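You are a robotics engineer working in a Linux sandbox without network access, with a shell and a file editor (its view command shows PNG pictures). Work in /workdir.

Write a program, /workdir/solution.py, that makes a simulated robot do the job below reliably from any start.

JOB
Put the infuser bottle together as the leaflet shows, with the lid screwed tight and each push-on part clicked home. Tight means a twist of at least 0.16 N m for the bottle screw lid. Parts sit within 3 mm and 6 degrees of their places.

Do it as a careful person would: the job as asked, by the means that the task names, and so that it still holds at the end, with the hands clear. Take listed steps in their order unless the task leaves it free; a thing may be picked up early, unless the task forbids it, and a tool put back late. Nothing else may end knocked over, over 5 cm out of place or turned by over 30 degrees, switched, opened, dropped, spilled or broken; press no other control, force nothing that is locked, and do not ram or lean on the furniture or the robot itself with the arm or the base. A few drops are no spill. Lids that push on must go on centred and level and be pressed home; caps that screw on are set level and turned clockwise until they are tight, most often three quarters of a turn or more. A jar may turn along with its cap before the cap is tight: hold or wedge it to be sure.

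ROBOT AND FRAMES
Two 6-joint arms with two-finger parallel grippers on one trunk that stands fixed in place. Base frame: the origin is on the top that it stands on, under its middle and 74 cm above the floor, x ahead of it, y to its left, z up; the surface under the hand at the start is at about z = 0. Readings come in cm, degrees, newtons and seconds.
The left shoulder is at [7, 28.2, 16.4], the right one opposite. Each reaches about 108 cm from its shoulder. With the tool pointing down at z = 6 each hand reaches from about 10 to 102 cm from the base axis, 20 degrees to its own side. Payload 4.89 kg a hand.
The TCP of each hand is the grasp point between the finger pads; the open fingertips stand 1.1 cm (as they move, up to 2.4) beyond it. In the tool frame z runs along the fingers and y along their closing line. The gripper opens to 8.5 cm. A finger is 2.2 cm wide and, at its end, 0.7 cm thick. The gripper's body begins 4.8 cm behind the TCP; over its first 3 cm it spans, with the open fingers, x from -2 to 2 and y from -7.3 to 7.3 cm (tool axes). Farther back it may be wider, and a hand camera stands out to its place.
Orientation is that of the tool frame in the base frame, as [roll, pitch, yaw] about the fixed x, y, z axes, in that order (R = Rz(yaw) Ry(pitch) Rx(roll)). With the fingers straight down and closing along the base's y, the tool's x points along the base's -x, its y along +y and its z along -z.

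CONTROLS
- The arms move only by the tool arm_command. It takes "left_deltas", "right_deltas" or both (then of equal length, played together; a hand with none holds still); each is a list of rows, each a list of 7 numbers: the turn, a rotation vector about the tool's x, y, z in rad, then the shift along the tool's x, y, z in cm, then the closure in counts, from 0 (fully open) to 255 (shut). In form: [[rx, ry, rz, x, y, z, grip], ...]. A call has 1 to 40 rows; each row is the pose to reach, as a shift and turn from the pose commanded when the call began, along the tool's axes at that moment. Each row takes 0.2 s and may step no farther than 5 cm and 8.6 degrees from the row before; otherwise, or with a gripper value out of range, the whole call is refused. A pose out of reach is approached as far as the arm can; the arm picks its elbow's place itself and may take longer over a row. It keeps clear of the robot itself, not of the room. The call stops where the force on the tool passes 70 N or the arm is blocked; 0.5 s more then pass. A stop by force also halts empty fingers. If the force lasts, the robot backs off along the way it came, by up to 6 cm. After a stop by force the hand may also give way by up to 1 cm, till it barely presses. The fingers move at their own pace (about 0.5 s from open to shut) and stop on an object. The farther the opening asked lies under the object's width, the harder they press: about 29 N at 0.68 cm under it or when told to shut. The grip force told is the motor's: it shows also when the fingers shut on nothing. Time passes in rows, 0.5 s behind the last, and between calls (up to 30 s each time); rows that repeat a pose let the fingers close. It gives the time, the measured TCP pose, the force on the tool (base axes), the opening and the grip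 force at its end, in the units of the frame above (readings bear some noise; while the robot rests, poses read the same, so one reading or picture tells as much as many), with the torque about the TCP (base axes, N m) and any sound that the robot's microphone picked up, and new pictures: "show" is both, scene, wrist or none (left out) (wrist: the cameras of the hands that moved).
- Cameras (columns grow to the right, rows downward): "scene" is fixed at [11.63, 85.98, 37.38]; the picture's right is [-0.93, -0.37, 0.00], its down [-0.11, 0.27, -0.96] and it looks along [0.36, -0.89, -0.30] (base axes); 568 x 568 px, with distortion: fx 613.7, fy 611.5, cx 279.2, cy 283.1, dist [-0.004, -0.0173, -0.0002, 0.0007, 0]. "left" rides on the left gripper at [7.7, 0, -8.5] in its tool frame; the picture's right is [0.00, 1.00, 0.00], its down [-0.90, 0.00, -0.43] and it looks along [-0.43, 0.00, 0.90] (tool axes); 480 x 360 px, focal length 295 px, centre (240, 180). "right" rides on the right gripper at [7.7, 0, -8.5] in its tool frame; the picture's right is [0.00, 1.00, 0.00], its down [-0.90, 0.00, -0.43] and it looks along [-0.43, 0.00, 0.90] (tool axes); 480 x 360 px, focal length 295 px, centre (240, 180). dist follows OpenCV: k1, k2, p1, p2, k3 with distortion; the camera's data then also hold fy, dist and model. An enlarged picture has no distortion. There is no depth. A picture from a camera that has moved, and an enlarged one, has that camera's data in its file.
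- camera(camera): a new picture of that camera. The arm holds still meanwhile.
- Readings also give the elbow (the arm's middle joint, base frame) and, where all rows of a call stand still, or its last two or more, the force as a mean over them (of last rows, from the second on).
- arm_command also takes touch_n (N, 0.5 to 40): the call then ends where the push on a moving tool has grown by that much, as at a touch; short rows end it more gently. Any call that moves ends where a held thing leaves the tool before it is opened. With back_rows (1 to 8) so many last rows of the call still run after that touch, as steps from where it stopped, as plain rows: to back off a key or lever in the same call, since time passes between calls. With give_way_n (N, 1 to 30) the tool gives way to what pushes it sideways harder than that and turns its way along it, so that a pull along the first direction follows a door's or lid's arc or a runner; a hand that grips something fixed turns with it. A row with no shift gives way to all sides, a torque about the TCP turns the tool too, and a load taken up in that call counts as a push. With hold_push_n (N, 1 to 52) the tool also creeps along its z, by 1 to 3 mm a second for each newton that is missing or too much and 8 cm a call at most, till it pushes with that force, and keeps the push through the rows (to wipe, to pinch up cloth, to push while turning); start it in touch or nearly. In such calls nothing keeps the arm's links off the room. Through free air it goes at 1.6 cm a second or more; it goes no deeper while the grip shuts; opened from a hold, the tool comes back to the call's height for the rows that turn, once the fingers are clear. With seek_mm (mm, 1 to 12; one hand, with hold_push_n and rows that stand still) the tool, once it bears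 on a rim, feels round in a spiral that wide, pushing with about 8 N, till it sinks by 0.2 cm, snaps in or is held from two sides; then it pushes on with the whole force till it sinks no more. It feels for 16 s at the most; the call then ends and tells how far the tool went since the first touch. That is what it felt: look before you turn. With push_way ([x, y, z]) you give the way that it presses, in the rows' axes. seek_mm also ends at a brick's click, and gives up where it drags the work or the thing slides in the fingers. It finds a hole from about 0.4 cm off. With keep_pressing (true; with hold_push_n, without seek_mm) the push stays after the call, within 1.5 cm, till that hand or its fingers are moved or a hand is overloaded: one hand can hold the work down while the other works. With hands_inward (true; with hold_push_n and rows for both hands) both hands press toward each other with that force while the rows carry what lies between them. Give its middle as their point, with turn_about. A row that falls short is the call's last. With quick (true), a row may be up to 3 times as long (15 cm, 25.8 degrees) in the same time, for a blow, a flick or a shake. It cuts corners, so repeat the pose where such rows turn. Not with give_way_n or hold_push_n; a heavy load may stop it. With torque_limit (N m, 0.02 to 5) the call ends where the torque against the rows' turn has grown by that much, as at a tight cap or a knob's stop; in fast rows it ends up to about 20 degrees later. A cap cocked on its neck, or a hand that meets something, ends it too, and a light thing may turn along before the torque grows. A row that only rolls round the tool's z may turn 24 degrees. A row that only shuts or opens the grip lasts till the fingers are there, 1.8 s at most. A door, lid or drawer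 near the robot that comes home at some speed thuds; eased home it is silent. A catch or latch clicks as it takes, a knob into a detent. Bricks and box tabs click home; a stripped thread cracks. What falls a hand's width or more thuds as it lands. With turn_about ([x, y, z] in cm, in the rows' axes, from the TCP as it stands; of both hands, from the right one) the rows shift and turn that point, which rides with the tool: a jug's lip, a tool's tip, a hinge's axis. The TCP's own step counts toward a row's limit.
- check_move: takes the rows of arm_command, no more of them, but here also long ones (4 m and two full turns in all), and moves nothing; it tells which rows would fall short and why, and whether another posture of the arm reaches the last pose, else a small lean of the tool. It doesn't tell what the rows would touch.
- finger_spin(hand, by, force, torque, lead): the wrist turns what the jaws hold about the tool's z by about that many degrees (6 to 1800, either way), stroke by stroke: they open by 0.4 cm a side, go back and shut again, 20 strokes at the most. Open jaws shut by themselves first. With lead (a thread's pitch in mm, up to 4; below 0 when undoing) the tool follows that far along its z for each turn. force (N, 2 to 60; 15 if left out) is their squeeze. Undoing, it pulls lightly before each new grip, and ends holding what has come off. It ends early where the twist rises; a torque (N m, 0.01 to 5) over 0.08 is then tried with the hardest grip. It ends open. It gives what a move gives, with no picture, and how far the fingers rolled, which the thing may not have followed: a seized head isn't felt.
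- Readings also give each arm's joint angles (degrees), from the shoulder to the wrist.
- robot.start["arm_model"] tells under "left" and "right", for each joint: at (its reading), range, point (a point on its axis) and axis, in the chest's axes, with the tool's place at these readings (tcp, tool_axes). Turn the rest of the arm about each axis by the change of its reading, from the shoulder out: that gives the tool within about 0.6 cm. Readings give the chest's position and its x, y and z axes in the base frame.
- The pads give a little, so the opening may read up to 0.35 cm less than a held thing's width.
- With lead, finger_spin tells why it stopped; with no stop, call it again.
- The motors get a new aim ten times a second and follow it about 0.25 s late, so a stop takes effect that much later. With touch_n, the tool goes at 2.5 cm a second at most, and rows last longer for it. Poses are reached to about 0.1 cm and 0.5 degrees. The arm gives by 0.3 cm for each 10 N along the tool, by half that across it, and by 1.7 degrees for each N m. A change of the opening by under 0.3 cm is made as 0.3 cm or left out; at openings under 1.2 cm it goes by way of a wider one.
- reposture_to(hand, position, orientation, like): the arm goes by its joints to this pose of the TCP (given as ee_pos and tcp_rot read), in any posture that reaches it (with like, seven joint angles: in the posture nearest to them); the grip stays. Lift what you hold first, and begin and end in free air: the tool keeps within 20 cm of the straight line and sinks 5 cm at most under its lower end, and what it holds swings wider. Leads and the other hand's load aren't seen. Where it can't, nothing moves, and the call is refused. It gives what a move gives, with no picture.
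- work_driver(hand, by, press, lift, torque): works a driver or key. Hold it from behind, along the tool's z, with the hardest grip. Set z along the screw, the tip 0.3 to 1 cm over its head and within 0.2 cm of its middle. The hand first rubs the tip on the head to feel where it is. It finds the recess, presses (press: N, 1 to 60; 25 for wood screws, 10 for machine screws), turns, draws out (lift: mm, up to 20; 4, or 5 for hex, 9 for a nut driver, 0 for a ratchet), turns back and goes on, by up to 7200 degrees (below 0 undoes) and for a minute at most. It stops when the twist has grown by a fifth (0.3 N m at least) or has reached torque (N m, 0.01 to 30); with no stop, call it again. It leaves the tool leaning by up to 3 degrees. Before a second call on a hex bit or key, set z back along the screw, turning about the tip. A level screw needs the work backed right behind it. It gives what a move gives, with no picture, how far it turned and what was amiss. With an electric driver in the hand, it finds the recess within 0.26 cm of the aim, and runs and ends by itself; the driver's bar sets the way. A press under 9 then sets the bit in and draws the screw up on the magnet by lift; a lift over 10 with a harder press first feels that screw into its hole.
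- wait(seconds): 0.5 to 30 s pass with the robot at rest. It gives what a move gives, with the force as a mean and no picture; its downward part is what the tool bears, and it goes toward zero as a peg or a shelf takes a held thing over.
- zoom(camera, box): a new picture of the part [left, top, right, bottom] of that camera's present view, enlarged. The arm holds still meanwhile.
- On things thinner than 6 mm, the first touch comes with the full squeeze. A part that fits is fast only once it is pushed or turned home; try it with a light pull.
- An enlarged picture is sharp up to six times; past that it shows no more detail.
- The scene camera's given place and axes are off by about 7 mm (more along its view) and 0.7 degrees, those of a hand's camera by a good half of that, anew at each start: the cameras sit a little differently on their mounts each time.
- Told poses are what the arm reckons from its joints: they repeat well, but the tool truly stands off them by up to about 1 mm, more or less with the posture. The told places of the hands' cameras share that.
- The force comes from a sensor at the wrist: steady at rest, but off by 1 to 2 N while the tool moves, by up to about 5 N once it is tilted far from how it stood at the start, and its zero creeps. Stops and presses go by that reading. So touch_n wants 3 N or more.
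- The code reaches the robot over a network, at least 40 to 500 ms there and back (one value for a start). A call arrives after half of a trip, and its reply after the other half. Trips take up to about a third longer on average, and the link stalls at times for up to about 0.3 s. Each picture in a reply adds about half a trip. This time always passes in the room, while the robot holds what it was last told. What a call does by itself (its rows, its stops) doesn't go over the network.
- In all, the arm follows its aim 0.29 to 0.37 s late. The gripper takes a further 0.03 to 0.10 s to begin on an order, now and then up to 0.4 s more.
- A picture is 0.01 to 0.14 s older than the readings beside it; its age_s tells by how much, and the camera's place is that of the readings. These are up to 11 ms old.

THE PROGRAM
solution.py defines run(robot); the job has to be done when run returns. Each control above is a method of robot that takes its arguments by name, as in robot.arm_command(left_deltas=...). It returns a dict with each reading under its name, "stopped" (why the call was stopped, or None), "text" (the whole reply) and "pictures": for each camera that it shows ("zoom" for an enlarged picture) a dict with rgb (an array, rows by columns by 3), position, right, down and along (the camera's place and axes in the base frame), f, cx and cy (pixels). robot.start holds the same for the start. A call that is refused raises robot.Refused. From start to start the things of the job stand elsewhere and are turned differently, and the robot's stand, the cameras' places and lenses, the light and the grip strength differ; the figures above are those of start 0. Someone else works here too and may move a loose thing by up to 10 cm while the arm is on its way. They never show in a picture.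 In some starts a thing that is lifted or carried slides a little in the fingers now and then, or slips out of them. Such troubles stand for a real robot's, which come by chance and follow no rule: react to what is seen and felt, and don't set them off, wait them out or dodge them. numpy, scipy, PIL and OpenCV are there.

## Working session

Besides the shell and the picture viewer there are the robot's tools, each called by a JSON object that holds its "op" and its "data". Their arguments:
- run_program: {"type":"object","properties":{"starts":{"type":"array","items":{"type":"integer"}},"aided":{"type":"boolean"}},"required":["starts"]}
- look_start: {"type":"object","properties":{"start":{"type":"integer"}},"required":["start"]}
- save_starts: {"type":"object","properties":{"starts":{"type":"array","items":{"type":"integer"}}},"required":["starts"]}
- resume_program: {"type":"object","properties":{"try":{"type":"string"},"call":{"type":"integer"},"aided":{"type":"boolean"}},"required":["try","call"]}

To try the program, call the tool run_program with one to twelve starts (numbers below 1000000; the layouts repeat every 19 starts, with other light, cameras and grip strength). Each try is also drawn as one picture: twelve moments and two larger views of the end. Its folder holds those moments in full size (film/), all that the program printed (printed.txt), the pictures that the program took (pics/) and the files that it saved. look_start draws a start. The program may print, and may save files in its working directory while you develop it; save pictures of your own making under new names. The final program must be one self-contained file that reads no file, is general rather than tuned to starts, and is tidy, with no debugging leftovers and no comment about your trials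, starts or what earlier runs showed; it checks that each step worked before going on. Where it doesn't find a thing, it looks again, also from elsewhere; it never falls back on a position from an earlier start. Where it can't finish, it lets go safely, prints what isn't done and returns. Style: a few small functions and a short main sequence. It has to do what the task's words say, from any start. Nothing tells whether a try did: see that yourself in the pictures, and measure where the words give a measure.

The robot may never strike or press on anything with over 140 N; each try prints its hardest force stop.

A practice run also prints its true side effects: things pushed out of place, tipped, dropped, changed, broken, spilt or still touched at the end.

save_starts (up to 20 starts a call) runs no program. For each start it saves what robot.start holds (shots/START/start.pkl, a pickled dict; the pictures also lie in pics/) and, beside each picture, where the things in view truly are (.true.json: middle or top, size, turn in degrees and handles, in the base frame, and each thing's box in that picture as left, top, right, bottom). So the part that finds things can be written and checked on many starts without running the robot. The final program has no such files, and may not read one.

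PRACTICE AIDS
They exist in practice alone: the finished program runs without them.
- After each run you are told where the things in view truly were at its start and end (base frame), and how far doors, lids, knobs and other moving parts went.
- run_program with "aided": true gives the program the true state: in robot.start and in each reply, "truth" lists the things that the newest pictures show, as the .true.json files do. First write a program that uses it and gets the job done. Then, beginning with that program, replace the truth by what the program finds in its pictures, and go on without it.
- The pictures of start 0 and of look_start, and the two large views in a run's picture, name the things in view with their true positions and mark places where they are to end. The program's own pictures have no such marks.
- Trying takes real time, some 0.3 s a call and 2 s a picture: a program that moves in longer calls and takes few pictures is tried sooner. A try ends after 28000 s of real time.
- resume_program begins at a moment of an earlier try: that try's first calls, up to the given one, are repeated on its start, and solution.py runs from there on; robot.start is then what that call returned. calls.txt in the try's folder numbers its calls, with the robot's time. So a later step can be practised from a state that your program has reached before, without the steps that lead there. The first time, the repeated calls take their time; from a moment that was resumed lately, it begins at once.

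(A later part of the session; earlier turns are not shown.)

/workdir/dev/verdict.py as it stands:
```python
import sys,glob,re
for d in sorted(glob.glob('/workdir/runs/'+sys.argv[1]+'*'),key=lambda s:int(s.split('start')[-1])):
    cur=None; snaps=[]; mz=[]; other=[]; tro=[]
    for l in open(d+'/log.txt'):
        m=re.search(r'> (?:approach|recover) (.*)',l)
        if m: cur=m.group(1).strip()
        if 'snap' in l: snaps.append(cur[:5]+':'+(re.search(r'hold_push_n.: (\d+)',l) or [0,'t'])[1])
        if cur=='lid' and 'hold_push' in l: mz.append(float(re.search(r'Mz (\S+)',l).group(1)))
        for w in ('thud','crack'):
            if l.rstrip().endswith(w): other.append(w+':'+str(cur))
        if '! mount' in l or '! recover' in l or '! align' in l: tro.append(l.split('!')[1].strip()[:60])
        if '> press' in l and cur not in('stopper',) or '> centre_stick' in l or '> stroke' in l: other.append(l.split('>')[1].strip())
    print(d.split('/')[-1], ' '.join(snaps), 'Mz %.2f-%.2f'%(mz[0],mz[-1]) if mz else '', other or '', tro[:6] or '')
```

{"op": "run_program", "data": {"starts": [96,97,98,99,100,101,102,103,104,105,106,107], "aided": true}}

```text
start 96: the program ran to its end; ended at 1109 s after 705 calls; force stops 0; side effects: bt sieve is still touched; picture: runs/046_start96/film.png
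truly, at the start (base frame, cm): grip sleeve middle [27.6, 16.0, 3.4], turned 158.0 degrees; carry loop middle [19.0, 27.2, 2.0], turned -90.0 degrees; infuser basket middle [30.7, 43.8, 2.0], turned -168.0 degrees; ice stick middle [40.4, 10.7, 4.8], turned -111.0 degrees; seal ring middle [19.0, -13.0, 2.0], turned -90.0 degrees; bottle body middle [30.7, 0.9, 3.5], turned -131.0 degrees; ice stick stopper middle [37.7, -30.6, 1.9], turned -66.0 degrees; strainer middle [27.5, -13.0, 2.6], turned -90.0 degrees; bottle screw lid middle [36.6, -21.9, 3.3], turned -142.0 degrees; spout cap middle [41.0, -0.4, 2.1], turned 136.0 degrees; bottle leaflet middle [54.2, 0.4, 13.3], turned -91.0 degrees; purple stock tumbler middle [58.0, -47.5, 4.5], turned 90.0 degrees; yellow stock tumbler middle [58.5, 45.5, 4.5], turned 90.0 degrees; red stock tumbler middle [57.5, -56.0, 4.5], turned 90.0 degrees; bottle work board middle [27.5, -1.0, 1.1], turned -90.0 degrees
truly, at the end (base frame, cm): grip sleeve middle [23.5, -1.0, 5.8], turned 131.0 degrees; carry loop middle [23.8, -2.5, 14.4], turned -79.0 degrees; infuser basket middle [23.6, -1.1, 12.7], turned 179.0 degrees; ice stick middle [23.6, -1.1, 12.1], turned -142.0 degrees; seal ring middle [19.0, -12.8, 2.0], turned -90.0 degrees; bottle body middle [23.5, -1.0, 8.8], turned 21.0 degrees; ice stick stopper middle [23.6, -1.1, 16.4], turned -5.0 degrees; strainer middle [44.0, -42.1, 28.4], turned -97.0 degrees; bottle screw lid middle [36.6, -21.7, 3.3], turned -142.0 degrees; spout cap middle [43.5, -0.9, 1.5], turned 115.0 degrees; blue stock tumbler middle [48.5, 52.5, 4.5], turned 90.0 degrees; purple stock tumbler middle [58.0, -47.5, 4.5], turned 90.0 degrees; yellow stock tumbler middle [58.5, 45.5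, 4.5], turned 90.0 degrees; green stock tumbler middle [57.0, 54.0, 4.5], turned 90.0 degrees; red stock tumbler middle [57.5, -56.0, 4.5], turned 90.0 degrees
the body slipped out of the fingers
the ice stick slipped out of the fingers
the strainer slipped out of the fingers
the fingers missed the strainer
there is no room to put the strainer down
there is no room to put the strainer down
there is no room to put the strainer down
there is no room to put the strainer down
there is no room to put the strainer down
there is no room to put the strainer down
there is no room to put the strainer down
there is no room to put the strainer down
there is no room to put the strainer down
there is no room to put the strainer down
the strainer could not be fitted; not fitted: strainer, seal ring, lid, spout, cap
there is no room to put the strainer down

start 97: the program ran to its end; ended at 1670 s after 1093 calls; force stops 0; side effects: none; picture: runs/046_start97/film.png
truly, at the start (base frame, cm): grip sleeve middle [28.4, 21.4, 3.4], turned -37.0 degrees; carry loop middle [19.0, 32.2, 2.0], turned -90.0 degrees; infuser basket middle [49.0, 32.7, 2.0], turned -85.0 degrees; ice stick middle [40.3, 14.1, 4.8], turned 61.0 degrees; seal ring middle [19.0, -8.0, 2.0], turned -90.0 degrees; bottle body middle [39.2, 22.6, 3.5], turned 163.0 degrees; ice stick stopper middle [30.4, -19.8, 1.9], turned 143.0 degrees; strainer middle [27.5, -8.0, 2.6], turned -90.0 degrees; bottle screw lid middle [38.8, 7.5, 3.3], turned 59.0 degrees; spout cap middle [40.3, -5.4, 2.1], turned 171.0 degrees; bottle leaflet middle [54.8, 4.0, 13.3], turned -90.0 degrees; yellow stock tumbler middle [58.5, 50.5, 4.5], turned 90.0 degrees; purple stock tumbler middle [58.0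, -42.5, 4.5], turned 90.0 degrees; blue stock tumbler middle [48.5, 57.5, 4.5], turned 90.0 degrees; green stock tumbler middle [57.0, 59.0, 4.5], turned 90.0 degrees; red stock tumbler middle [57.5, -51.0, 4.5], turned 90.0 degrees
truly, at the end (base frame, cm): grip sleeve middle [23.6, 4.2, 5.8], turned -70.0 degrees; carry loop middle [23.6, 2.7, 14.4], turned -89.0 degrees; infuser basket middle [23.6, 4.1, 12.7], turned 120.0 degrees; ice stick middle [23.6, 4.2, 12.1], turned 34.0 degrees; bottle body middle [23.5, 4.2, 8.8], turned -145.0 degrees; bottle screw lid middle [23.5, 4.2, 17.2], turned 2.0 degrees; drinking spout middle [23.5, 4.2, 20.3], turned -162.0 degrees; spout cap middle [23.5, 4.2, 21.0], turned -165.0 degrees; purple stock tumbler middle [58.0, -42.5, 4.5], turned 90.0 degrees; red stock tumbler middle [57.5, -51.0, 4.5], turned 90.0 degrees; blue stock tumbler middle [48.5, 57.5, 4.5], turned 90.0 degrees; yellow stock tumbler middle [58.5, 50.5, 4.5], turned 90.0 degrees; green stock tumbler middle [57.0, 59.0, 4.5], turned 90.0 degrees
the carry loop slipped out of the fingers
the strainer slipped out of the fingers
the lid does not screw down tight
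the cap slipped out of the fingers
the bottle is assembled

start 98: the program ran to its end; ended at 2318 s after 1501 calls; force stops 1, the hardest at 70 N; side effects: none; picture: runs/046_start98/film.png
truly, at the start (base frame, cm): grip sleeve middle [20.6, -0.3, 3.4], turned 175.0 degrees; carry loop middle [19.0, 17.2, 2.0], turned -90.0 degrees; infuser basket middle [34.6, 24.3, 5.8], turned -124.0 degrees; ice stick middle [35.5, -10.8, 4.8], turned -114.0 degrees; seal ring middle [19.0, -23.0, 2.0], turned -90.0 degrees; bottle body middle [34.0, 5.3, 3.5], turned 0.0 degrees; ice stick stopper middle [35.4, -37.0, 1.9], turned 18.0 degrees; strainer middle [27.5, -23.0, 2.6], turned -90.0 degrees; bottle screw lid middle [38.6, -20.3, 3.3], turned -180.0 degrees; drinking spout middle [12.7, -23.1, 2.3], turned 66.0 degrees; spout cap middle [32.4, -30.3, 2.1], turned 125.0 degrees; bottle leaflet middle [54.3, -7.2, 13.3], turned -91.0 degrees; purple stock tumbler middle [58.0, -57.5, 4.5], turned 90.0 degrees; red stock tumbler middle [57.5, -66.0, 4.5], turned 90.0 degrees; bottle work board middle [27.5, -11.0, 1.1], turned -90.0 degrees; bottle boot middle [23.5, -11.0, 2.1], turned -90.0 degrees
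truly, at the end (base frame, cm): grip sleeve middle [23.7, -11.3, 5.8], turned 180.0 degrees; carry loop middle [23.8, -12.8, 14.4], turned -91.0 degrees; infuser basket middle [23.8, -11.3, 12.7], turned -169.0 degrees; ice stick middle [23.8, -11.3, 12.1], turned -99.0 degrees; seal ring middle [31.0, -44.9, 1.2], turned -48.0 degrees; bottle body middle [23.8, -11.3, 8.8], turned 0.0 degrees; bottle screw lid middle [23.8, -11.3, 17.2], turned 53.0 degrees; drinking spout middle [23.8, -11.3, 20.3], turned -55.0 degrees; spout cap middle [23.8, -11.3, 21.0], turned 169.0 degrees; purple stock tumbler middle [58.0, -57.5, 4.5], turned 90.0 degrees; red stock tumbler middle [57.5, -66.0, 4.5], turned 90.0 degrees; bottle leaflet middle [54.6, -7.2, 13.3], turned -91.0 degrees
the body slipped out of the fingers
the strainer slipped out of the fingers
the fingers missed the seal ring
the seal ring slipped out of the fingers
the seal ring is not to be seen
the lid slipped out of the fingers
the spout slipped out of the fingers
the bottle is assembled
EXC RuntimeError('watchdog')

start 99: the program ran to its end; ended at 1684 s after 1100 calls; force stops 0; side effects: none; picture: runs/046_start99/film.png
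truly, at the start (base frame, cm): grip sleeve middle [32.9, 26.5, 3.4], turned -81.0 degrees; carry loop middle [24.0, 32.2, 2.0], turned -90.0 degrees; infuser basket middle [44.4, 29.4, 5.8], turned 116.0 degrees; ice stick middle [39.6, -1.1, 4.8], turned -165.0 degrees; seal ring middle [24.0, -8.0, 2.0], turned -90.0 degrees; bottle body middle [43.4, 11.2, 3.5], turned -18.0 degrees; ice stick stopper middle [38.5, -27.9, 1.9], turned -142.0 degrees; strainer middle [32.5, -8.0, 2.6], turned -90.0 degrees; bottle screw lid middle [43.0, -13.0, 3.3], turned 165.0 degrees; drinking spout middle [24.1, -25.4, 2.3], turned -156.0 degrees; spout cap middle [30.2, -13.4, 2.1], turned 147.0 degrees; bottle leaflet middle [59.8, 4.0, 13.3], turned -90.0 degrees; purple stock tumbler middle [63.0, -42.5, 4.5], turned 90.0 degrees; yellow stock tumbler middle [63.5, 50.5, 4.5], turned 90.0 degrees; blue stock tumbler middle [53.5, 57.5, 4.5], turned 90.0 degrees; red stock tumbler middle [62.5, -51.0, 4.5], turned 90.0 degrees
truly, at the end (base frame, cm): grip sleeve middle [28.7, 4.2, 5.8], turned -143.0 degrees; carry loop middle [28.7, 2.6, 14.4], turned -89.0 degrees; infuser basket middle [28.8, 4.1, 12.7], turned 72.0 degrees; ice stick middle [28.7, 4.2, 12.1], turned -150.0 degrees; bottle body middle [28.7, 4.1, 8.8], turned 15.0 degrees; bottle screw lid middle [28.7, 4.1, 17.2], turned -14.0 degrees; drinking spout middle [28.7, 4.1, 20.3], turned 163.0 degrees; spout cap middle [28.7, 4.1, 21.0], turned 162.0 degrees; blue stock tumbler middle [53.5, 57.5, 4.5], turned 90.0 degrees; purple stock tumbler middle [63.0, -42.5, 4.5], turned 90.0 degrees; red stock tumbler middle [62.5, -51.0, 4.5], turned 90.0 degrees; yellow stock tumbler middle [63.5, 50.5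, 4.5], turned 90.0 degrees; green stock tumbler middle [62.0, 59.0, 4.5], turned 90.0 degrees
the sleeve slipped out of the fingers
the stopper slipped out of the fingers
the seal ring slipped out of the fingers
the spout slipped out of the fingers
the bottle is assembled

start 100: the program ran to its end; ended at 2244 s after 1356 calls; force stops 0; side effects: none; picture: runs/046_start100/film.png
truly, at the start (base frame, cm): grip sleeve middle [29.6, 11.9, 3.4], turned 113.0 degrees; carry loop middle [24.0, 22.2, 2.0], turned -90.0 degrees; infuser basket middle [43.2, 26.1, 5.8], turned -121.0 degrees; ice stick middle [35.0, -6.6, 4.8], turned -21.0 degrees; seal ring middle [24.0, -18.0, 2.0], turned -90.0 degrees; bottle body middle [39.4, 14.6, 3.5], turned -124.0 degrees; ice stick stopper middle [40.9, -29.1, 1.9], turned 81.0 degrees; strainer middle [32.5, -18.0, 2.6], turned -90.0 degrees; bottle screw lid middle [42.5, -10.5, 3.3], turned 65.0 degrees; drinking spout middle [27.1, -35.9, 2.3], turned -110.0 degrees; spout cap middle [29.1, -12.5, 2.1], turned 172.0 degrees; bottle leaflet middle [59.0, -3.6, 13.3], turned -91.0 degrees; purple stock tumbler middle [63.0, -52.5, 4.5], turned 90.0 degrees; yellow stock tumbler middle [63.5, 40.5, 4.5], turned 90.0 degrees; bottle work board middle [32.5, -6.0, 1.1], turned -90.0 degrees; bottle boot middle [28.5, -6.0, 2.1], turned -90.0 degrees
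truly, at the end (base frame, cm): grip sleeve middle [28.5, -6.1, 5.8], turned 93.0 degrees; carry loop middle [28.4, -7.7, 14.4], turned -94.0 degrees; infuser basket middle [28.6, -6.2, 12.7], turned -169.0 degrees; ice stick middle [28.6, -6.1, 12.1], turned -28.0 degrees; bottle body middle [28.5, -6.2, 8.8], turned -87.0 degrees; bottle screw lid middle [28.5, -6.2, 17.2], turned -123.0 degrees; drinking spout middle [29.2, -36.3, 2.3], turned -137.0 degrees; spout cap middle [29.1, -12.5, 2.1], turned 172.0 degrees; blue stock tumbler middle [53.5, 47.5, 4.5], turned 90.0 degrees; green stock tumbler middle [62.0, 49.0, 4.5], turned 90.0 degrees; yellow stock tumbler middle [63.5, 40.5, 4.5], turned 90.0 degrees; purple stock tumbler middle [63.0, -52.5, 4.5], turned 90.0 degrees; red stock tumbler middle [62.5, -61.0, 4.5], turned 90.0 degrees
the carry loop slipped out of the fingers
the stopper slipped out of the fingers
the lid does not screw down tight
the fingers missed the spout
the spout slipped out of the fingers
the fingers missed the spout
the fingers missed the spout
the right arm was held up: stopped in row 17 (right hand): the arm was blocked (arm near the robot's body); the commanded pose is now the measured one
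the fingers missed the spout
the right arm was held up: it fell short
the spout could not be fitted; not fitted: spout, cap

start 101: the program ran to its end; ended at 1619 s after 1143 calls; force stops 0; side effects: none; picture: runs/046_start101/film.png
truly, at the start (base frame, cm): grip sleeve middle [43.0, 6.3, 3.4], turned -159.0 degrees; carry loop middle [24.0, 32.2, 2.0], turned -90.0 degrees; infuser basket middle [42.0, 33.0, 5.8], turned 7.0 degrees; ice stick middle [43.9, 18.6, 4.8], turned -143.0 degrees; seal ring middle [24.0, -8.0, 2.0], turned -90.0 degrees; bottle body middle [38.1, 22.0, 3.5], turned -166.0 degrees; ice stick stopper middle [35.4, -36.3, 0.9], turned -155.0 degrees; strainer middle [32.5, -8.0, 2.6], turned -90.0 degrees; bottle screw lid middle [34.2, -15.2, 3.3], turned -108.0 degrees; drinking spout middle [15.6, 6.7, 1.4], turned 151.0 degrees; spout cap middle [42.7, -14.8, 2.1], turned 166.0 degrees; bottle leaflet middle [58.8, 0.1, 13.3], turned -90.0 degrees; purple stock tumbler middle [63.0, -42.5, 4.5], turned 90.0 degrees; red stock tumbler middle [62.5, -51.0, 4.5], turned 90.0 degrees; yellow stock tumbler middle [63.5, 50.5, 4.5], turned 90.0 degrees; bottle work board middle [32.5, 4.0, 1.1], turned -90.0 degrees
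truly, at the end (base frame, cm): grip sleeve middle [28.7, 3.8, 5.8], turned -179.0 degrees; carry loop middle [28.7, 2.3, 14.4], turned -89.0 degrees; infuser basket middle [28.8, 3.8, 12.7], turned -37.0 degrees; ice stick middle [28.7, 3.9, 12.1], turned -178.0 degrees; bottle body middle [28.7, 3.8, 8.8], turned 178.0 degrees; bottle screw lid middle [28.7, 3.8, 17.2], turned 117.0 degrees; drinking spout middle [28.7, 3.8, 20.3], turned 166.0 degrees; spout cap middle [28.7, 3.8, 21.0], turned 159.0 degrees; blue stock tumbler middle [53.5, 57.5, 4.5], turned 90.0 degrees; purple stock tumbler middle [63.0, -42.5, 4.5], turned 90.0 degrees; red stock tumbler middle [62.5, -51.0, 4.5], turned 90.0 degrees; yellow stock tumbler middle [63.5, 50.5, 4.5], turned 90.0 degrees; green stock tumbler middle [62.0, 59.0, 4.5], turned 90.0 degrees
the strainer slipped out of the fingers
the lid slipped out of the fingers
the lid does not screw down tight
the cap slipped out of the fingers
the bottle is assembled

start 102: the program ran to its end; ended at 1579 s after 962 calls; force stops 0; side effects: none; picture: runs/046_start102/film.png
truly, at the start (base frame, cm): grip sleeve middle [25.3, -20.6, 3.4], turned 101.0 degrees; carry loop middle [19.0, 27.2, 2.0], turned -90.0 degrees; infuser basket middle [30.0, 33.2, 5.8], turned -46.0 degrees; ice stick middle [25.2, 20.1, 4.8], turned 103.0 degrees; seal ring middle [19.0, -13.0, 2.0], turned -90.0 degrees; bottle body middle [38.3, 4.9, 3.5], turned 92.0 degrees; ice stick stopper middle [31.2, -38.6, 1.9], turned 67.0 degrees; strainer middle [27.5, -13.0, 2.6], turned -90.0 degrees; bottle screw lid middle [34.7, -11.2, 3.3], turned 167.0 degrees; drinking spout middle [13.0, -8.4, 2.3], turned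 173.0 degrees; spout cap middle [34.0, -23.1, 2.1], turned -131.0 degrees; bottle leaflet middle [54.8, -1.0, 13.3], turned -90.0 degrees; purple stock tumbler middle [58.0, -47.5, 4.5], turned 90.0 degrees; red stock tumbler middle [57.5, -56.0, 4.5], turned 90.0 degrees; bottle work board middle [27.5, -1.0, 1.1], turned -90.0 degrees; bottle boot middle [23.5, -1.0, 2.1], turned -90.0 degrees
truly, at the end (base frame, cm): grip sleeve middle [23.8, -1.1, 5.8], turned 121.0 degrees; carry loop middle [23.8, -2.5, 14.4], turned -90.0 degrees; bottle body middle [23.8, -1.0, 8.8], turned -167.0 degrees; bottle screw lid middle [23.8, -1.0, 17.2], turned -36.0 degrees; drinking spout middle [23.8, -1.0, 20.3], turned -159.0 degrees; spout cap middle [23.8, -1.0, 21.0], turned -86.0 degrees; blue stock tumbler middle [48.5, 52.5, 4.5], turned 90.0 degrees; yellow stock tumbler middle [58.5, 45.5, 4.5], turned 90.0 degrees; purple stock tumbler middle [58.0, -47.5, 4.5], turned 90.0 degrees; green stock tumbler middle [57.0, 54.0, 4.5], turned 90.0 degrees; red stock tumbler middle [57.5, -56.0, 4.5], turned 90.0 degrees
the sleeve slipped out of the fingers
the strainer slipped out of the fingers
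the cap slipped out of the fingers
the bottle is assembled

start 103: the program ran to its end; ended at 1309 s after 911 calls; force stops 0; side effects: none; picture: runs/046_start103/film.png
truly, at the start (base frame, cm): grip sleeve middle [41.9, -5.5, 3.4], turned 39.0 degrees; carry loop middle [24.0, 22.2, 2.0], turned -90.0 degrees; infuser basket middle [34.9, 29.1, 5.8], turned 109.0 degrees; ice stick middle [36.0, 5.8, 4.8], turned -132.0 degrees; seal ring middle [24.0, -18.0, 2.0], turned -90.0 degrees; bottle body middle [45.5, 14.3, 3.5], turned -90.0 degrees; strainer middle [32.5, -18.0, 2.6], turned -90.0 degrees; bottle screw lid middle [40.8, -21.8, 3.3], turned 20.0 degrees; drinking spout middle [14.3, -23.5, 1.4], turned -87.0 degrees; spout cap middle [33.9, -25.8, 2.1], turned -18.0 degrees; bottle leaflet middle [59.8, -6.0, 13.3], turned -90.0 degrees; purple stock tumbler middle [63.0, -52.5, 4.5], turned 90.0 degrees; red stock tumbler middle [62.5, -61.0, 4.5], turned 90.0 degrees; bottle work board middle [32.5, -6.0, 1.1], turned -90.0 degrees; bottle boot middle [28.5, -6.0, 2.1], turned -90.0 degrees
truly, at the end (base frame, cm): grip sleeve middle [28.6, -5.8, 5.8], turned 36.0 degrees; carry loop middle [28.6, -7.3, 14.4], turned -91.0 degrees; infuser basket middle [28.7, -5.9, 12.7], turned 63.0 degrees; ice stick middle [28.7, -5.9, 12.1], turned -147.0 degrees; bottle body middle [28.6, -5.8, 8.8], turned 2.0 degrees; bottle screw lid middle [28.6, -5.8, 17.2], turned -87.0 degrees; drinking spout middle [28.6, -5.8, 20.3], turned -29.0 degrees; spout cap middle [28.6, -5.8, 21.0], turned 11.0 degrees; purple stock tumbler middle [63.0, -52.5, 4.5], turned 90.0 degrees; red stock tumbler middle [62.5, -61.0,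 4.5], turned 90.0 degrees; bottle leaflet middle [59.8, -6.0, 13.3], turned -90.0 degrees
the sleeve slipped out of the fingers
the strainer slipped out of the fingers
the lid slipped out of the fingers
the bottle is assembled

start 104: the program ran to its end; ended at 1702 s after 1043 calls; force stops 0; side effects: none; picture: runs/046_start104/film.png
truly, at the start (base frame, cm): grip sleeve middle [29.2, 24.5, 3.4], turned 59.0 degrees; carry loop middle [19.0, 32.2, 2.0], turned -90.0 degrees; infuser basket middle [24.3, 41.7, 5.8], turned -27.0 degrees; ice stick middle [36.4, -17.0, 4.8], turned 23.0 degrees; seal ring middle [19.0, -8.0, 2.0], turned -90.0 degrees; bottle body middle [40.4, 0.1, 3.5], turned 150.0 degrees; ice stick stopper middle [34.6, -22.6, 1.9], turned 161.0 degrees; strainer middle [27.5, -8.0, 2.6], turned -90.0 degrees; bottle screw lid middle [39.1, 11.5, 3.3], turned 93.0 degrees; drinking spout middle [17.5, 3.1, 2.3], turned 109.0 degrees; spout cap middle [23.6, -13.2, 2.1], turned 101.0 degrees; bottle leaflet middle [54.8, 4.0, 13.3], turned -90.0 degrees; yellow stock tumbler middle [58.5, 50.5, 4.5], turned 90.0 degrees; blue stock tumbler middle [48.5, 57.5, 4.5], turned 90.0 degrees; green stock tumbler middle [57.0, 59.0, 4.5], turned 90.0 degrees; purple stock tumbler middle [58.0, -42.5, 4.5], turned 90.0 degrees
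truly, at the end (base frame, cm): grip sleeve middle [23.5, 4.0, 5.8], turned 30.0 degrees; carry loop middle [23.5, 2.5, 14.4], turned -90.0 degrees; infuser basket middle [23.4, 4.0, 12.7], turned -116.0 degrees; bottle body middle [23.5, 4.0, 8.8], turned -169.0 degrees; bottle screw lid middle [23.5, 4.0, 17.2], turned 155.0 degrees; drinking spout middle [23.5, 4.0, 20.3], turned 145.0 degrees; spout cap middle [23.5, 4.0, 21.0], turned 116.0 degrees; purple stock tumbler middle [58.0, -42.5, 4.5], turned 90.0 degrees; blue stock tumbler middle [48.5, 57.5, 4.5], turned 90.0 degrees; red stock tumbler middle [57.5, -51.0, 4.5], turned 90.0 degrees; yellow stock tumbler middle [58.5, 50.5, 4.5], turned 90.0 degrees; green stock tumbler middle [57.0, 59.0, 4.5], turned 90.0 degrees; bottle leaflet middle [54.8, 4.0, 13.3], turned -90.0 degrees
the sleeve slipped out of the fingers
the carry loop slipped out of the fingers
the strainer slipped out of the fingers
the lid does not screw down tight
the bottle is assembled

start 105: the program ran to its end; ended at 1247 s after 916 calls; force stops 0; side effects: none; picture: runs/046_start105/film.png
truly, at the start (base frame, cm): grip sleeve middle [32.0, 10.9, 3.4], turned -156.0 degrees; carry loop middle [24.0, 22.2, 2.0], turned -90.0 degrees; infuser basket middle [31.8, 26.9, 5.8], turned -99.0 degrees; ice stick middle [44.7, -0.6, 4.8], turned 112.0 degrees; seal ring middle [24.0, -18.0, 2.0], turned -90.0 degrees; bottle body middle [41.0, 15.0, 8.4], turned -90.0 degrees; ice stick stopper middle [38.6, -33.2, 1.9], turned -101.0 degrees; strainer middle [32.5, -18.0, 2.6], turned -90.0 degrees; bottle screw lid middle [38.4, -1.1, 3.3], turned 70.0 degrees; drinking spout middle [18.8, -21.6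, 2.3], turned 60.0 degrees; spout cap middle [31.5, -26.7, 2.1], turned 47.0 degrees; bottle leaflet middle [59.8, -6.0, 13.3], turned -90.0 degrees; bottle work board middle [32.5, -6.0, 1.1], turned -90.0 degrees; purple stock tumbler middle [63.0, -52.5, 4.5], turned 90.0 degrees; bottle boot middle [28.5, -6.0, 2.1], turned -90.0 degrees; yellow stock tumbler middle [63.5, 40.5, 4.5], turned 90.0 degrees
truly, at the end (base frame, cm): grip sleeve middle [28.6, -6.0, 5.8], turned 179.0 degrees; carry loop middle [28.6, -7.5, 14.4], turned -91.0 degrees; infuser basket middle [28.6, -6.1, 12.7], turned -145.0 degrees; ice stick middle [28.6, -5.9, 12.1], turned 123.0 degrees; bottle body middle [28.6, -6.0, 8.8], turned -121.0 degrees; bottle screw lid middle [28.6, -6.0, 17.2], turned -57.0 degrees; drinking spout middle [28.6, -6.0, 20.3], turned 70.0 degrees; spout cap middle [28.6, -6.0, 21.0], turned 78.0 degrees; blue stock tumbler middle [53.5, 47.5, 4.5], turned 90.0 degrees; green stock tumbler middle [62.0, 49.0, 4.5], turned 90.0 degrees; yellow stock tumbler middle [63.5, 40.5, 4.5], turned 90.0 degrees; purple stock tumbler middle [63.0, -52.5, 4.5], turned 90.0 degrees; red stock tumbler middle [62.5, -61.0, 4.5], turned 90.0 degrees; bottle leaflet middle [59.8, -6.0, 13.3], turned -90.0 degrees
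the carry loop slipped out of the fingers
the lid slipped out of the fingers
the cap slipped out of the fingers
the bottle is assembled

start 106: the program ran to its end; ended at 2054 s after 1330 calls; force stops 0; side effects: none; picture: runs/046_start106/film.png
truly, at the start (base frame, cm): grip sleeve middle [48.7, -4.1, 3.4], turned -178.0 degrees; carry loop middle [29.0, 32.2, 2.0], turned -90.0 degrees; infuser basket middle [45.5, 34.5, 5.8], turned 38.0 degrees; ice stick middle [52.1, -11.3, 4.8], turned 20.0 degrees; seal ring middle [29.0, -8.0, 2.0], turned -90.0 degrees; bottle body middle [32.5, 12.8, 3.5], turned 141.0 degrees; ice stick stopper middle [49.4, -20.9, 1.9], turned -174.0 degrees; strainer middle [37.5, -8.0, 2.6], turned -90.0 degrees; bottle screw lid middle [50.0, 6.2, 3.3], turned 62.0 degrees; drinking spout middle [26.9, -13.3, 2.3], turned -46.0 degrees; spout cap middle [35.5, -14.8, 2.1], turned 105.0 degrees; bottle leaflet middle [64.8, 4.0, 13.3], turned -90.0 degrees; bottle work board middle [37.5, 4.0, 1.1], turned -90.0 degrees; yellow stock tumbler middle [68.5, 50.5, 4.5], turned 90.0 degrees; bottle boot middle [33.5, 4.0, 2.1], turned -90.0 degrees; purple stock tumbler middle [68.0, -42.5, 4.5], turned 90.0 degrees
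truly, at the end (base frame, cm): grip sleeve middle [33.5, 4.0, 5.8], turned -165.0 degrees; carry loop middle [33.4, 2.6, 14.4], turned -91.0 degrees; infuser basket middle [33.5, 4.1, 12.7], turned -49.0 degrees; ice stick middle [33.2, 3.7, 12.1], turned 4.0 degrees; bottle body middle [33.4, 4.0, 8.8], turned 51.0 degrees; bottle screw lid middle [33.4, 4.0, 17.2], turned 129.0 degrees; drinking spout middle [33.4, 4.0, 20.3], turned -36.0 degrees; spout cap middle [33.4, 4.0, 21.0], turned 120.0 degrees; blue stock tumbler middle [58.5, 57.5, 4.5], turned 90.0 degrees; purple stock tumbler middle [68.0, -42.5, 4.5], turned 90.0 degrees; red stock tumbler middle [67.5, -51.0, 4.5], turned 90.0 degrees; yellow stock tumbler middle [68.5, 50.5, 4.5], turned 90.0 degrees; green stock tumbler middle [67.0, 59.0, 4.5], turned 90.0 degrees
the body does not go in
the carry loop slipped out of the fingers
the stopper slipped out of the fingers
the strainer slipped out of the fingers
the seal ring slipped out of the fingers
the lid does not screw down tight
the bottle is assembled

start 107: the program ran to its end; ended at 1768 s after 1501 calls; force stops 0; side effects: none; picture: runs/046_start107/film.png
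truly, at the start (base frame, cm): grip sleeve middle [35.7, -22.2, 3.4], turned -47.0 degrees; carry loop middle [19.0, 17.2, 2.0], turned -90.0 degrees; infuser basket middle [29.6, 15.3, 5.8], turned -157.0 degrees; ice stick middle [32.7, -4.5, 4.8], turned 176.0 degrees; seal ring middle [19.0, -23.0, 2.0], turned -90.0 degrees; bottle body middle [38.3, 10.2, 3.5], turned 69.0 degrees; strainer middle [27.5, -23.0, 2.6], turned -90.0 degrees; bottle screw lid middle [29.0, -31.9, 3.3], turned 152.0 degrees; drinking spout middle [16.1, -36.3, 2.3], turned 41.0 degrees; spout cap middle [33.4, -12.6, 2.1], turned -16.0 degrees; bottle leaflet middle [54.8, -12.7, 13.3], turned -90.0 degrees; bottle work board middle [27.5, -11.0, 1.1], turned -90.0 degrees; bottle boot middle [23.5, -11.0, 2.1], turned -90.0 degrees; red stock tumbler middle [57.5, -66.0, 4.5], turned 90.0 degrees; purple stock tumbler middle [58.0, -57.5, 4.5], turned 90.0 degrees
truly, at the end (base frame, cm): grip sleeve middle [23.7, -11.0, 5.8], turned -20.0 degrees; carry loop middle [23.6, -12.6, 14.4], turned -90.0 degrees; infuser basket middle [47.0, 35.7, 2.0], turned -138.0 degrees; ice stick middle [32.7, -4.5, 4.8], turned 176.0 degrees; seal ring middle [19.0, -23.0, 2.0], turned -90.0 degrees; bottle body middle [23.6, -11.0, 8.8], turned -2.0 degrees; ice stick stopper middle [22.4, -43.2, 1.9], turned -148.0 degrees; strainer middle [27.5, -23.0, 2.6], turned -90.0 degrees; bottle screw lid middle [29.0, -31.9, 3.3], turned 152.0 degrees; drinking spout middle [16.1, -36.3, 2.3], turned 41.0 degrees; spout cap middle [33.4, -12.6, 2.1], turned -16.0 degrees; blue stock tumbler middle [48.5, 42.5, 4.5], turned 90.0 degrees; yellow stock tumbler middle [58.5, 35.5, 4.5], turned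 90.0 degrees; bottle leaflet middle [54.8, -12.7, 13.3], turned -90.0 degrees; bottle boot middle [23.6, -11.0, 2.1], turned -90.0 degrees; bottle work board middle [27.5, -11.0, 1.1], turned -90.0 degrees
the basket slipped out of the fingers
the basket is not to be seen
the basket is not to be seen
the basket is not to be seen
the basket is not to be seen
the basket is not to be seen
EXC RuntimeError('watchdog')
```

```bash
cd /workdir; python dev/verdict.py 046 | cut -c1-330; n=$(grep -n "DROP strainer" runs/046_start96/log.txt | cut -d: -f1); sed -n "$n,\$p" runs/046_start96/log.txt | grep -v "check:\|'grip': 8.5\|cand" | cut -c1-210 | head -70
```

```text
046_start96 body:22 stopp:22   ['mount the body slipped out of the fingers', 'mount the ice stick slipped out of the fingers', 'mount the strainer slipped out of the fingers', 'mount the fingers missed the strainer', 'mount there is no room to put the strainer down', 'recover there is no room to put the strainer down']
046_start97 body:22 stopp:22 strai:22 spout:22 cap:14 Mz 0.00-0.31 ['thud:carry loop', 'thud:strainer', 'press_round seal ring right', 'thud:cap'] ['mount the carry loop slipped out of the fingers', 'mount the strainer slipped out of the fingers', 'mount the lid does not screw down tight', 'mount the cap slipped out of the finge
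046_start98 body:22 stopp:22 strai:14 spout:22 cap:14 Mz 0.02-0.29 ['centre_stick ice stick right', 'press_round seal ring right', 'press_round seal ring right', 'thud:lid', 'thud:spout'] ['mount the body slipped out of the fingers', 'mount the strainer slipped out of the fingers', 'mount the fingers missed the seal ring', 'moun
046_start99 body:22 stopp:22 strai:22 spout:22 cap:14 Mz -0.01-0.27 ['thud:stopper', 'thud:seal ring', 'press_round seal ring left', 'thud:spout'] ['mount the sleeve slipped out of the fingers', 'mount the stopper slipped out of the fingers', 'mount the seal ring slipped out of the fingers', 'mount the spout slipped out of the f
046_start100 body:22 stopp:22 strai:22 Mz -0.02-0.31 ['thud:carry loop', 'thud:stopper', 'press_round seal ring right'] ['mount the carry loop slipped out of the fingers', 'mount the stopper slipped out of the fingers', 'mount the lid does not screw down tight', 'mount the fingers missed the spout', 'mount the spout slipped out 
046_start101 body:22 stopp:22 strai:22 spout:22 cap:14 Mz 0.00-0.31 ['thud:strainer', 'press_round seal ring right', 'thud:lid'] ['mount the strainer slipped out of the fingers', 'mount the lid slipped out of the fingers', 'mount the lid does not screw down tight', 'mount the cap slipped out of the fingers']
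046_start102 body:22 stopp:22 strai:22 spout:14 cap:14 Mz 0.02-0.31 ['thud:sleeve', 'press_round seal ring right', 'thud:cap'] ['mount the sleeve slipped out of the fingers', 'mount the strainer slipped out of the fingers', 'mount the cap slipped out of the fingers']
046_start103 body:22 stopp:22 strai:22 spout:22 cap:14 Mz 0.01-0.28 ['thud:sleeve', 'thud:strainer', 'press_round seal ring right', 'thud:lid'] ['mount the sleeve slipped out of the fingers', 'mount the strainer slipped out of the fingers', 'mount the lid slipped out of the fingers']
046_start104 body:22 stopp:22 strai:22 spout:22 cap:14 Mz -0.02-0.29 ['thud:carry loop', 'thud:strainer', 'press_round seal ring right'] ['mount the sleeve slipped out of the fingers', 'mount the carry loop slipped out of the fingers', 'mount the strainer slipped out of the fingers', 'mount the lid does not screw down tight']
046_start105 body:22 stopp:22 strai:22 spout:22 cap:14 Mz 0.03-0.30 ['thud:carry loop', 'press_round seal ring right', 'thud:lid', 'thud:cap'] ['mount the carry loop slipped out of the fingers', 'mount the lid slipped out of the fingers', 'mount the cap slipped out of the fingers']
046_start106 body:22 stopp:22 strai:22 spout:22 cap:14 Mz 0.02-0.27 ['thud:stopper', 'thud:seal ring', 'press_round seal ring right', 'press_round seal ring right'] ['mount the body does not go in', 'mount the carry loop slipped out of the fingers', 'mount the stopper slipped out of the fingers', 'mount the strainer slipped out 
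046_start107 body:22  ['thud:basket', 'press basket right', 'press basket right', 'press basket right', 'press basket right', 'press basket right', 'press basket right', 'press basket right', 'press basket right', 'press basket right', 'press basket right', 'press basket right', 'press basket right'] ['mount the basket slipped o
[564 826s]   DROP strainer at [ 27.48 -13.    20.47] row 3 of 11
[564 826s]  ! carry_over the strainer slipped out of the fingers
[564 826s] ! mount the strainer slipped out of the fingers
[564 826s] > recover strainer
[596 858s]  = seen strainer [ 28.12 -12.63   2.61] tilt 1.3 err [-0.68  0.07  0.21] true tilt 32 true [28.8, -12.7, 2.4]
[596 858s]  = seen spout [9.75 8.08 1.14] tilt 102.3 err [ 0.05 -0.02  0.14] true tilt 103 az 148 true yaw -130.0 true [9.7, 8.1, 1.0]
[596 858s]  = seen cap [43.41 -1.1   1.69] tilt 71.8 err [-0.09  0.    0.09] true tilt 68 az 0 true yaw 113.0 true [43.5, -1.1, 1.6]
[596 858s]  > search strainer
[602 888s]   = identify strainer [ 28.83 -12.68   2.89] tilt 1.0 err [0.03 0.02 0.49] true tilt 32 -> True
[608 903s]   = identify strainer [ 28.55 -12.69   2.02] tilt 148.6 err [-0.25  0.01 -0.38] true tilt 32 az 179 true yaw -85.0 -> True
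[608 903s]  > approach strainer
[614 915s]   = identify strainer [ 28.55 -12.68   2.05] tilt 148.6 err [-0.25  0.02 -0.35] true tilt 32 az 180 true yaw -85.0 -> True
[616 915s]   = plan_grasp strainer [ 28.55 -12.68   2.05] tilt 148.6 err [-0.25  0.02 -0.35] true tilt 32 az 180 true yaw -85.0 -> ('right', (180, -54, 0.66), 'w 3.68')
[622 932s]   fit approach strainer [122, 123] score 0.29 moved [ 0.1   0.   -0.11] [ 28.65 -12.68   1.94] tilt 144.4 err [-0.15  0.02 -0.46] true tilt 32 az 179 true yaw -85.0
[622 932s]   fit approach strainer [122, 123] score 0.28 moved [ 0.06 -0.01 -0.49] [ 28.61 -12.69   1.56] tilt 143.8 err [-0.19  0.01 -0.84] true tilt 32 az -179 true yaw -85.0
[622 932s]   fit approach strainer [123] score 0.28 moved [ 0. -0. -0.] [ 28.65 -12.68   1.94] tilt 144.4 err [-0.15  0.02 -0.46] true tilt 32 az 179 true yaw -85.0
[622 932s]   fit approach strainer [122, 123] score 0.29 moved [ 0.    0.   -0.01] [ 28.65 -12.68   1.93] tilt 144.4 err [-0.15  0.02 -0.47] true tilt 32 az 179 true yaw -85.0
[622 932s]  > pick strainer right
[626 939s]     r {'touch_n': 4} p [ 27.57 -12.71   3.34] tip 1.19 w 4.84 F [-2.6, 1.4, -1.8] Mz -0.2 j6 -135.0  
[628 942s]     r {'grip': 2.67, 'gf': 34.7} p [ 27.53 -12.8    3.26] tip 0.98 w 4.0 F [-1.0, -7.6, -1.6] Mz 0.12 j6 -134.8  
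[629 944s]     r {'grip': 4.77, 'gf': 0.1} p [ 27.51 -12.78   3.26] tip 1.09 w 4.76 F [-2.4, 0.8, -1.6] Mz -0.13 j6 -134.9  
[632 948s]  ! pick the fingers missed the strainer
[632 948s] ! mount the fingers missed the strainer
[632 948s] > recover strainer
[665 987s]  = seen strainer [ 28.78 -12.83   2.22] tilt 2.5 err [-0.22  0.07 -0.08] true tilt 25 true [29.0, -12.9, 2.3]
[665 987s]  = seen spout [9.66 8.11 1.03] tilt 103.4 err [-0.04  0.01  0.03] true tilt 103 az 148 true yaw -130.0 true [9.7, 8.1, 1.0]
[665 987s]  = seen cap [43.37 -0.9   1.59] tilt 72.4 err [-0.13 -0.    0.09] true tilt 62 az -0 true yaw 115.0 true [43.5, -0.9, 1.5]
[665 987s]  > search strainer
[671 1014s]   = identify strainer [ 28.43 -12.76   1.94] tilt 0.5 err [-0.57  0.14 -0.36] true tilt 25 -> True
[677 1027s]   = identify strainer [ 28.84 -12.86   1.92] tilt 151.2 err [-0.16  0.04 -0.38] true tilt 25 az -180 true yaw -89.0 -> True
[677 1027s]  > approach strainer
[683 1045s]   = identify strainer [ 28.82 -12.86   1.92] tilt 154.9 err [-0.18  0.04 -0.38] true tilt 25 az 179 true yaw -89.0 -> True
[685 1045s]   = plan_grasp strainer [ 28.82 -12.86   1.92] tilt 154.9 err [-0.18  0.04 -0.38] true tilt 25 az 179 true yaw -89.0 -> ('right', (0, 45, 0.66), 'w 3.68')
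[691 1058s]   fit approach strainer [138, 139] score 0.26 moved [0.08 0.19 0.11] [ 28.9  -12.68   2.03] tilt 159.2 err [-0.1   0.22 -0.27] true tilt 25 az -180 true yaw -89.0
[691 1058s]   fit approach strainer [138, 139] score 0.26 moved [0.01 0.25 0.13] [ 28.83 -12.61   2.05] tilt 159.0 err [-0.17  0.29 -0.25] true tilt 25 az -179 true yaw -89.0
[691 1058s]   fit approach strainer [139] score 0.27 moved [-0.  0. -0.] [ 28.9  -12.67   2.03] tilt 159.1 err [-0.1   0.23 -0.27] true tilt 25 az -180 true yaw -89.0
[691 1058s]   fit approach strainer [138, 139] score 0.26 moved [0.   0.02 0.  ] [ 28.9  -12.66   2.03] tilt 159.2 err [-0.1   0.24 -0.27] true tilt 25 az -180 true yaw -89.0
[691 1058s]  > pick strainer right
[695 1064s]     r {'touch_n': 4} p [ 27.93 -12.66   3.55] tip 1.40 w 4.84 F [-2.7, 1.0, -1.3] Mz -0.15 j6 43.3  
[699 1070s]     r {'grip': 2.67, 'gf': 30.8} p [ 27.96 -12.56   3.55] tip 1.24 w 3.69 F [-1.9, 1.8, -1.5] Mz -0.11 j6 43.4  
[701 1072s]  > put_down strainer right
[701 1072s]  ! put_down there is no room to put the strainer down
[701 1072s] ! mount there is no room to put the strainer down
[701 1072s] > recover strainer
[701 1072s]  > put_down strainer right
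[701 1072s]  ! put_down there is no room to put the strainer down
[701 1072s] ! recover there is no room to put the strainer down
[701 1072s] > recover strainer
[701 1072s]  > put_down strainer right
[701 1072s]  ! put_down there is no room to put the strainer down
[701 1072s] ! recover there is no room to put the strainer down
[701 1072s] > recover strainer
[701 1072s]  > put_down strainer right
[701 1072s]  ! put_down there is no room to put the strainer down
[701 1072s] ! recover there is no room to put the strainer down
[701 1072s] > recover strainer
[701 1072s]  > put_down strainer right
[701 1072s]  ! put_down there is no room to put the strainer down
[701 1072s] ! recover there is no room to put the strainer down
[701 1072s] > recover strainer
[701 1072s]  > put_down strainer right
[701 1072s]  ! put_down there is no room to put the strainer down
[701 1072s] ! recover there is no room to put the strainer down
[701 1072s] > recover strainer
[701 1072s]  > put_down strainer right
[701 1072s]  ! put_down there is no room to put the strainer down
[701 1072s] ! recover there is no room to put the strainer down
[701 1072s] > recover strainer
[701 1072s]  > put_down strainer right
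[701 1072s]  ! put_down there is no room to put the strainer down
```

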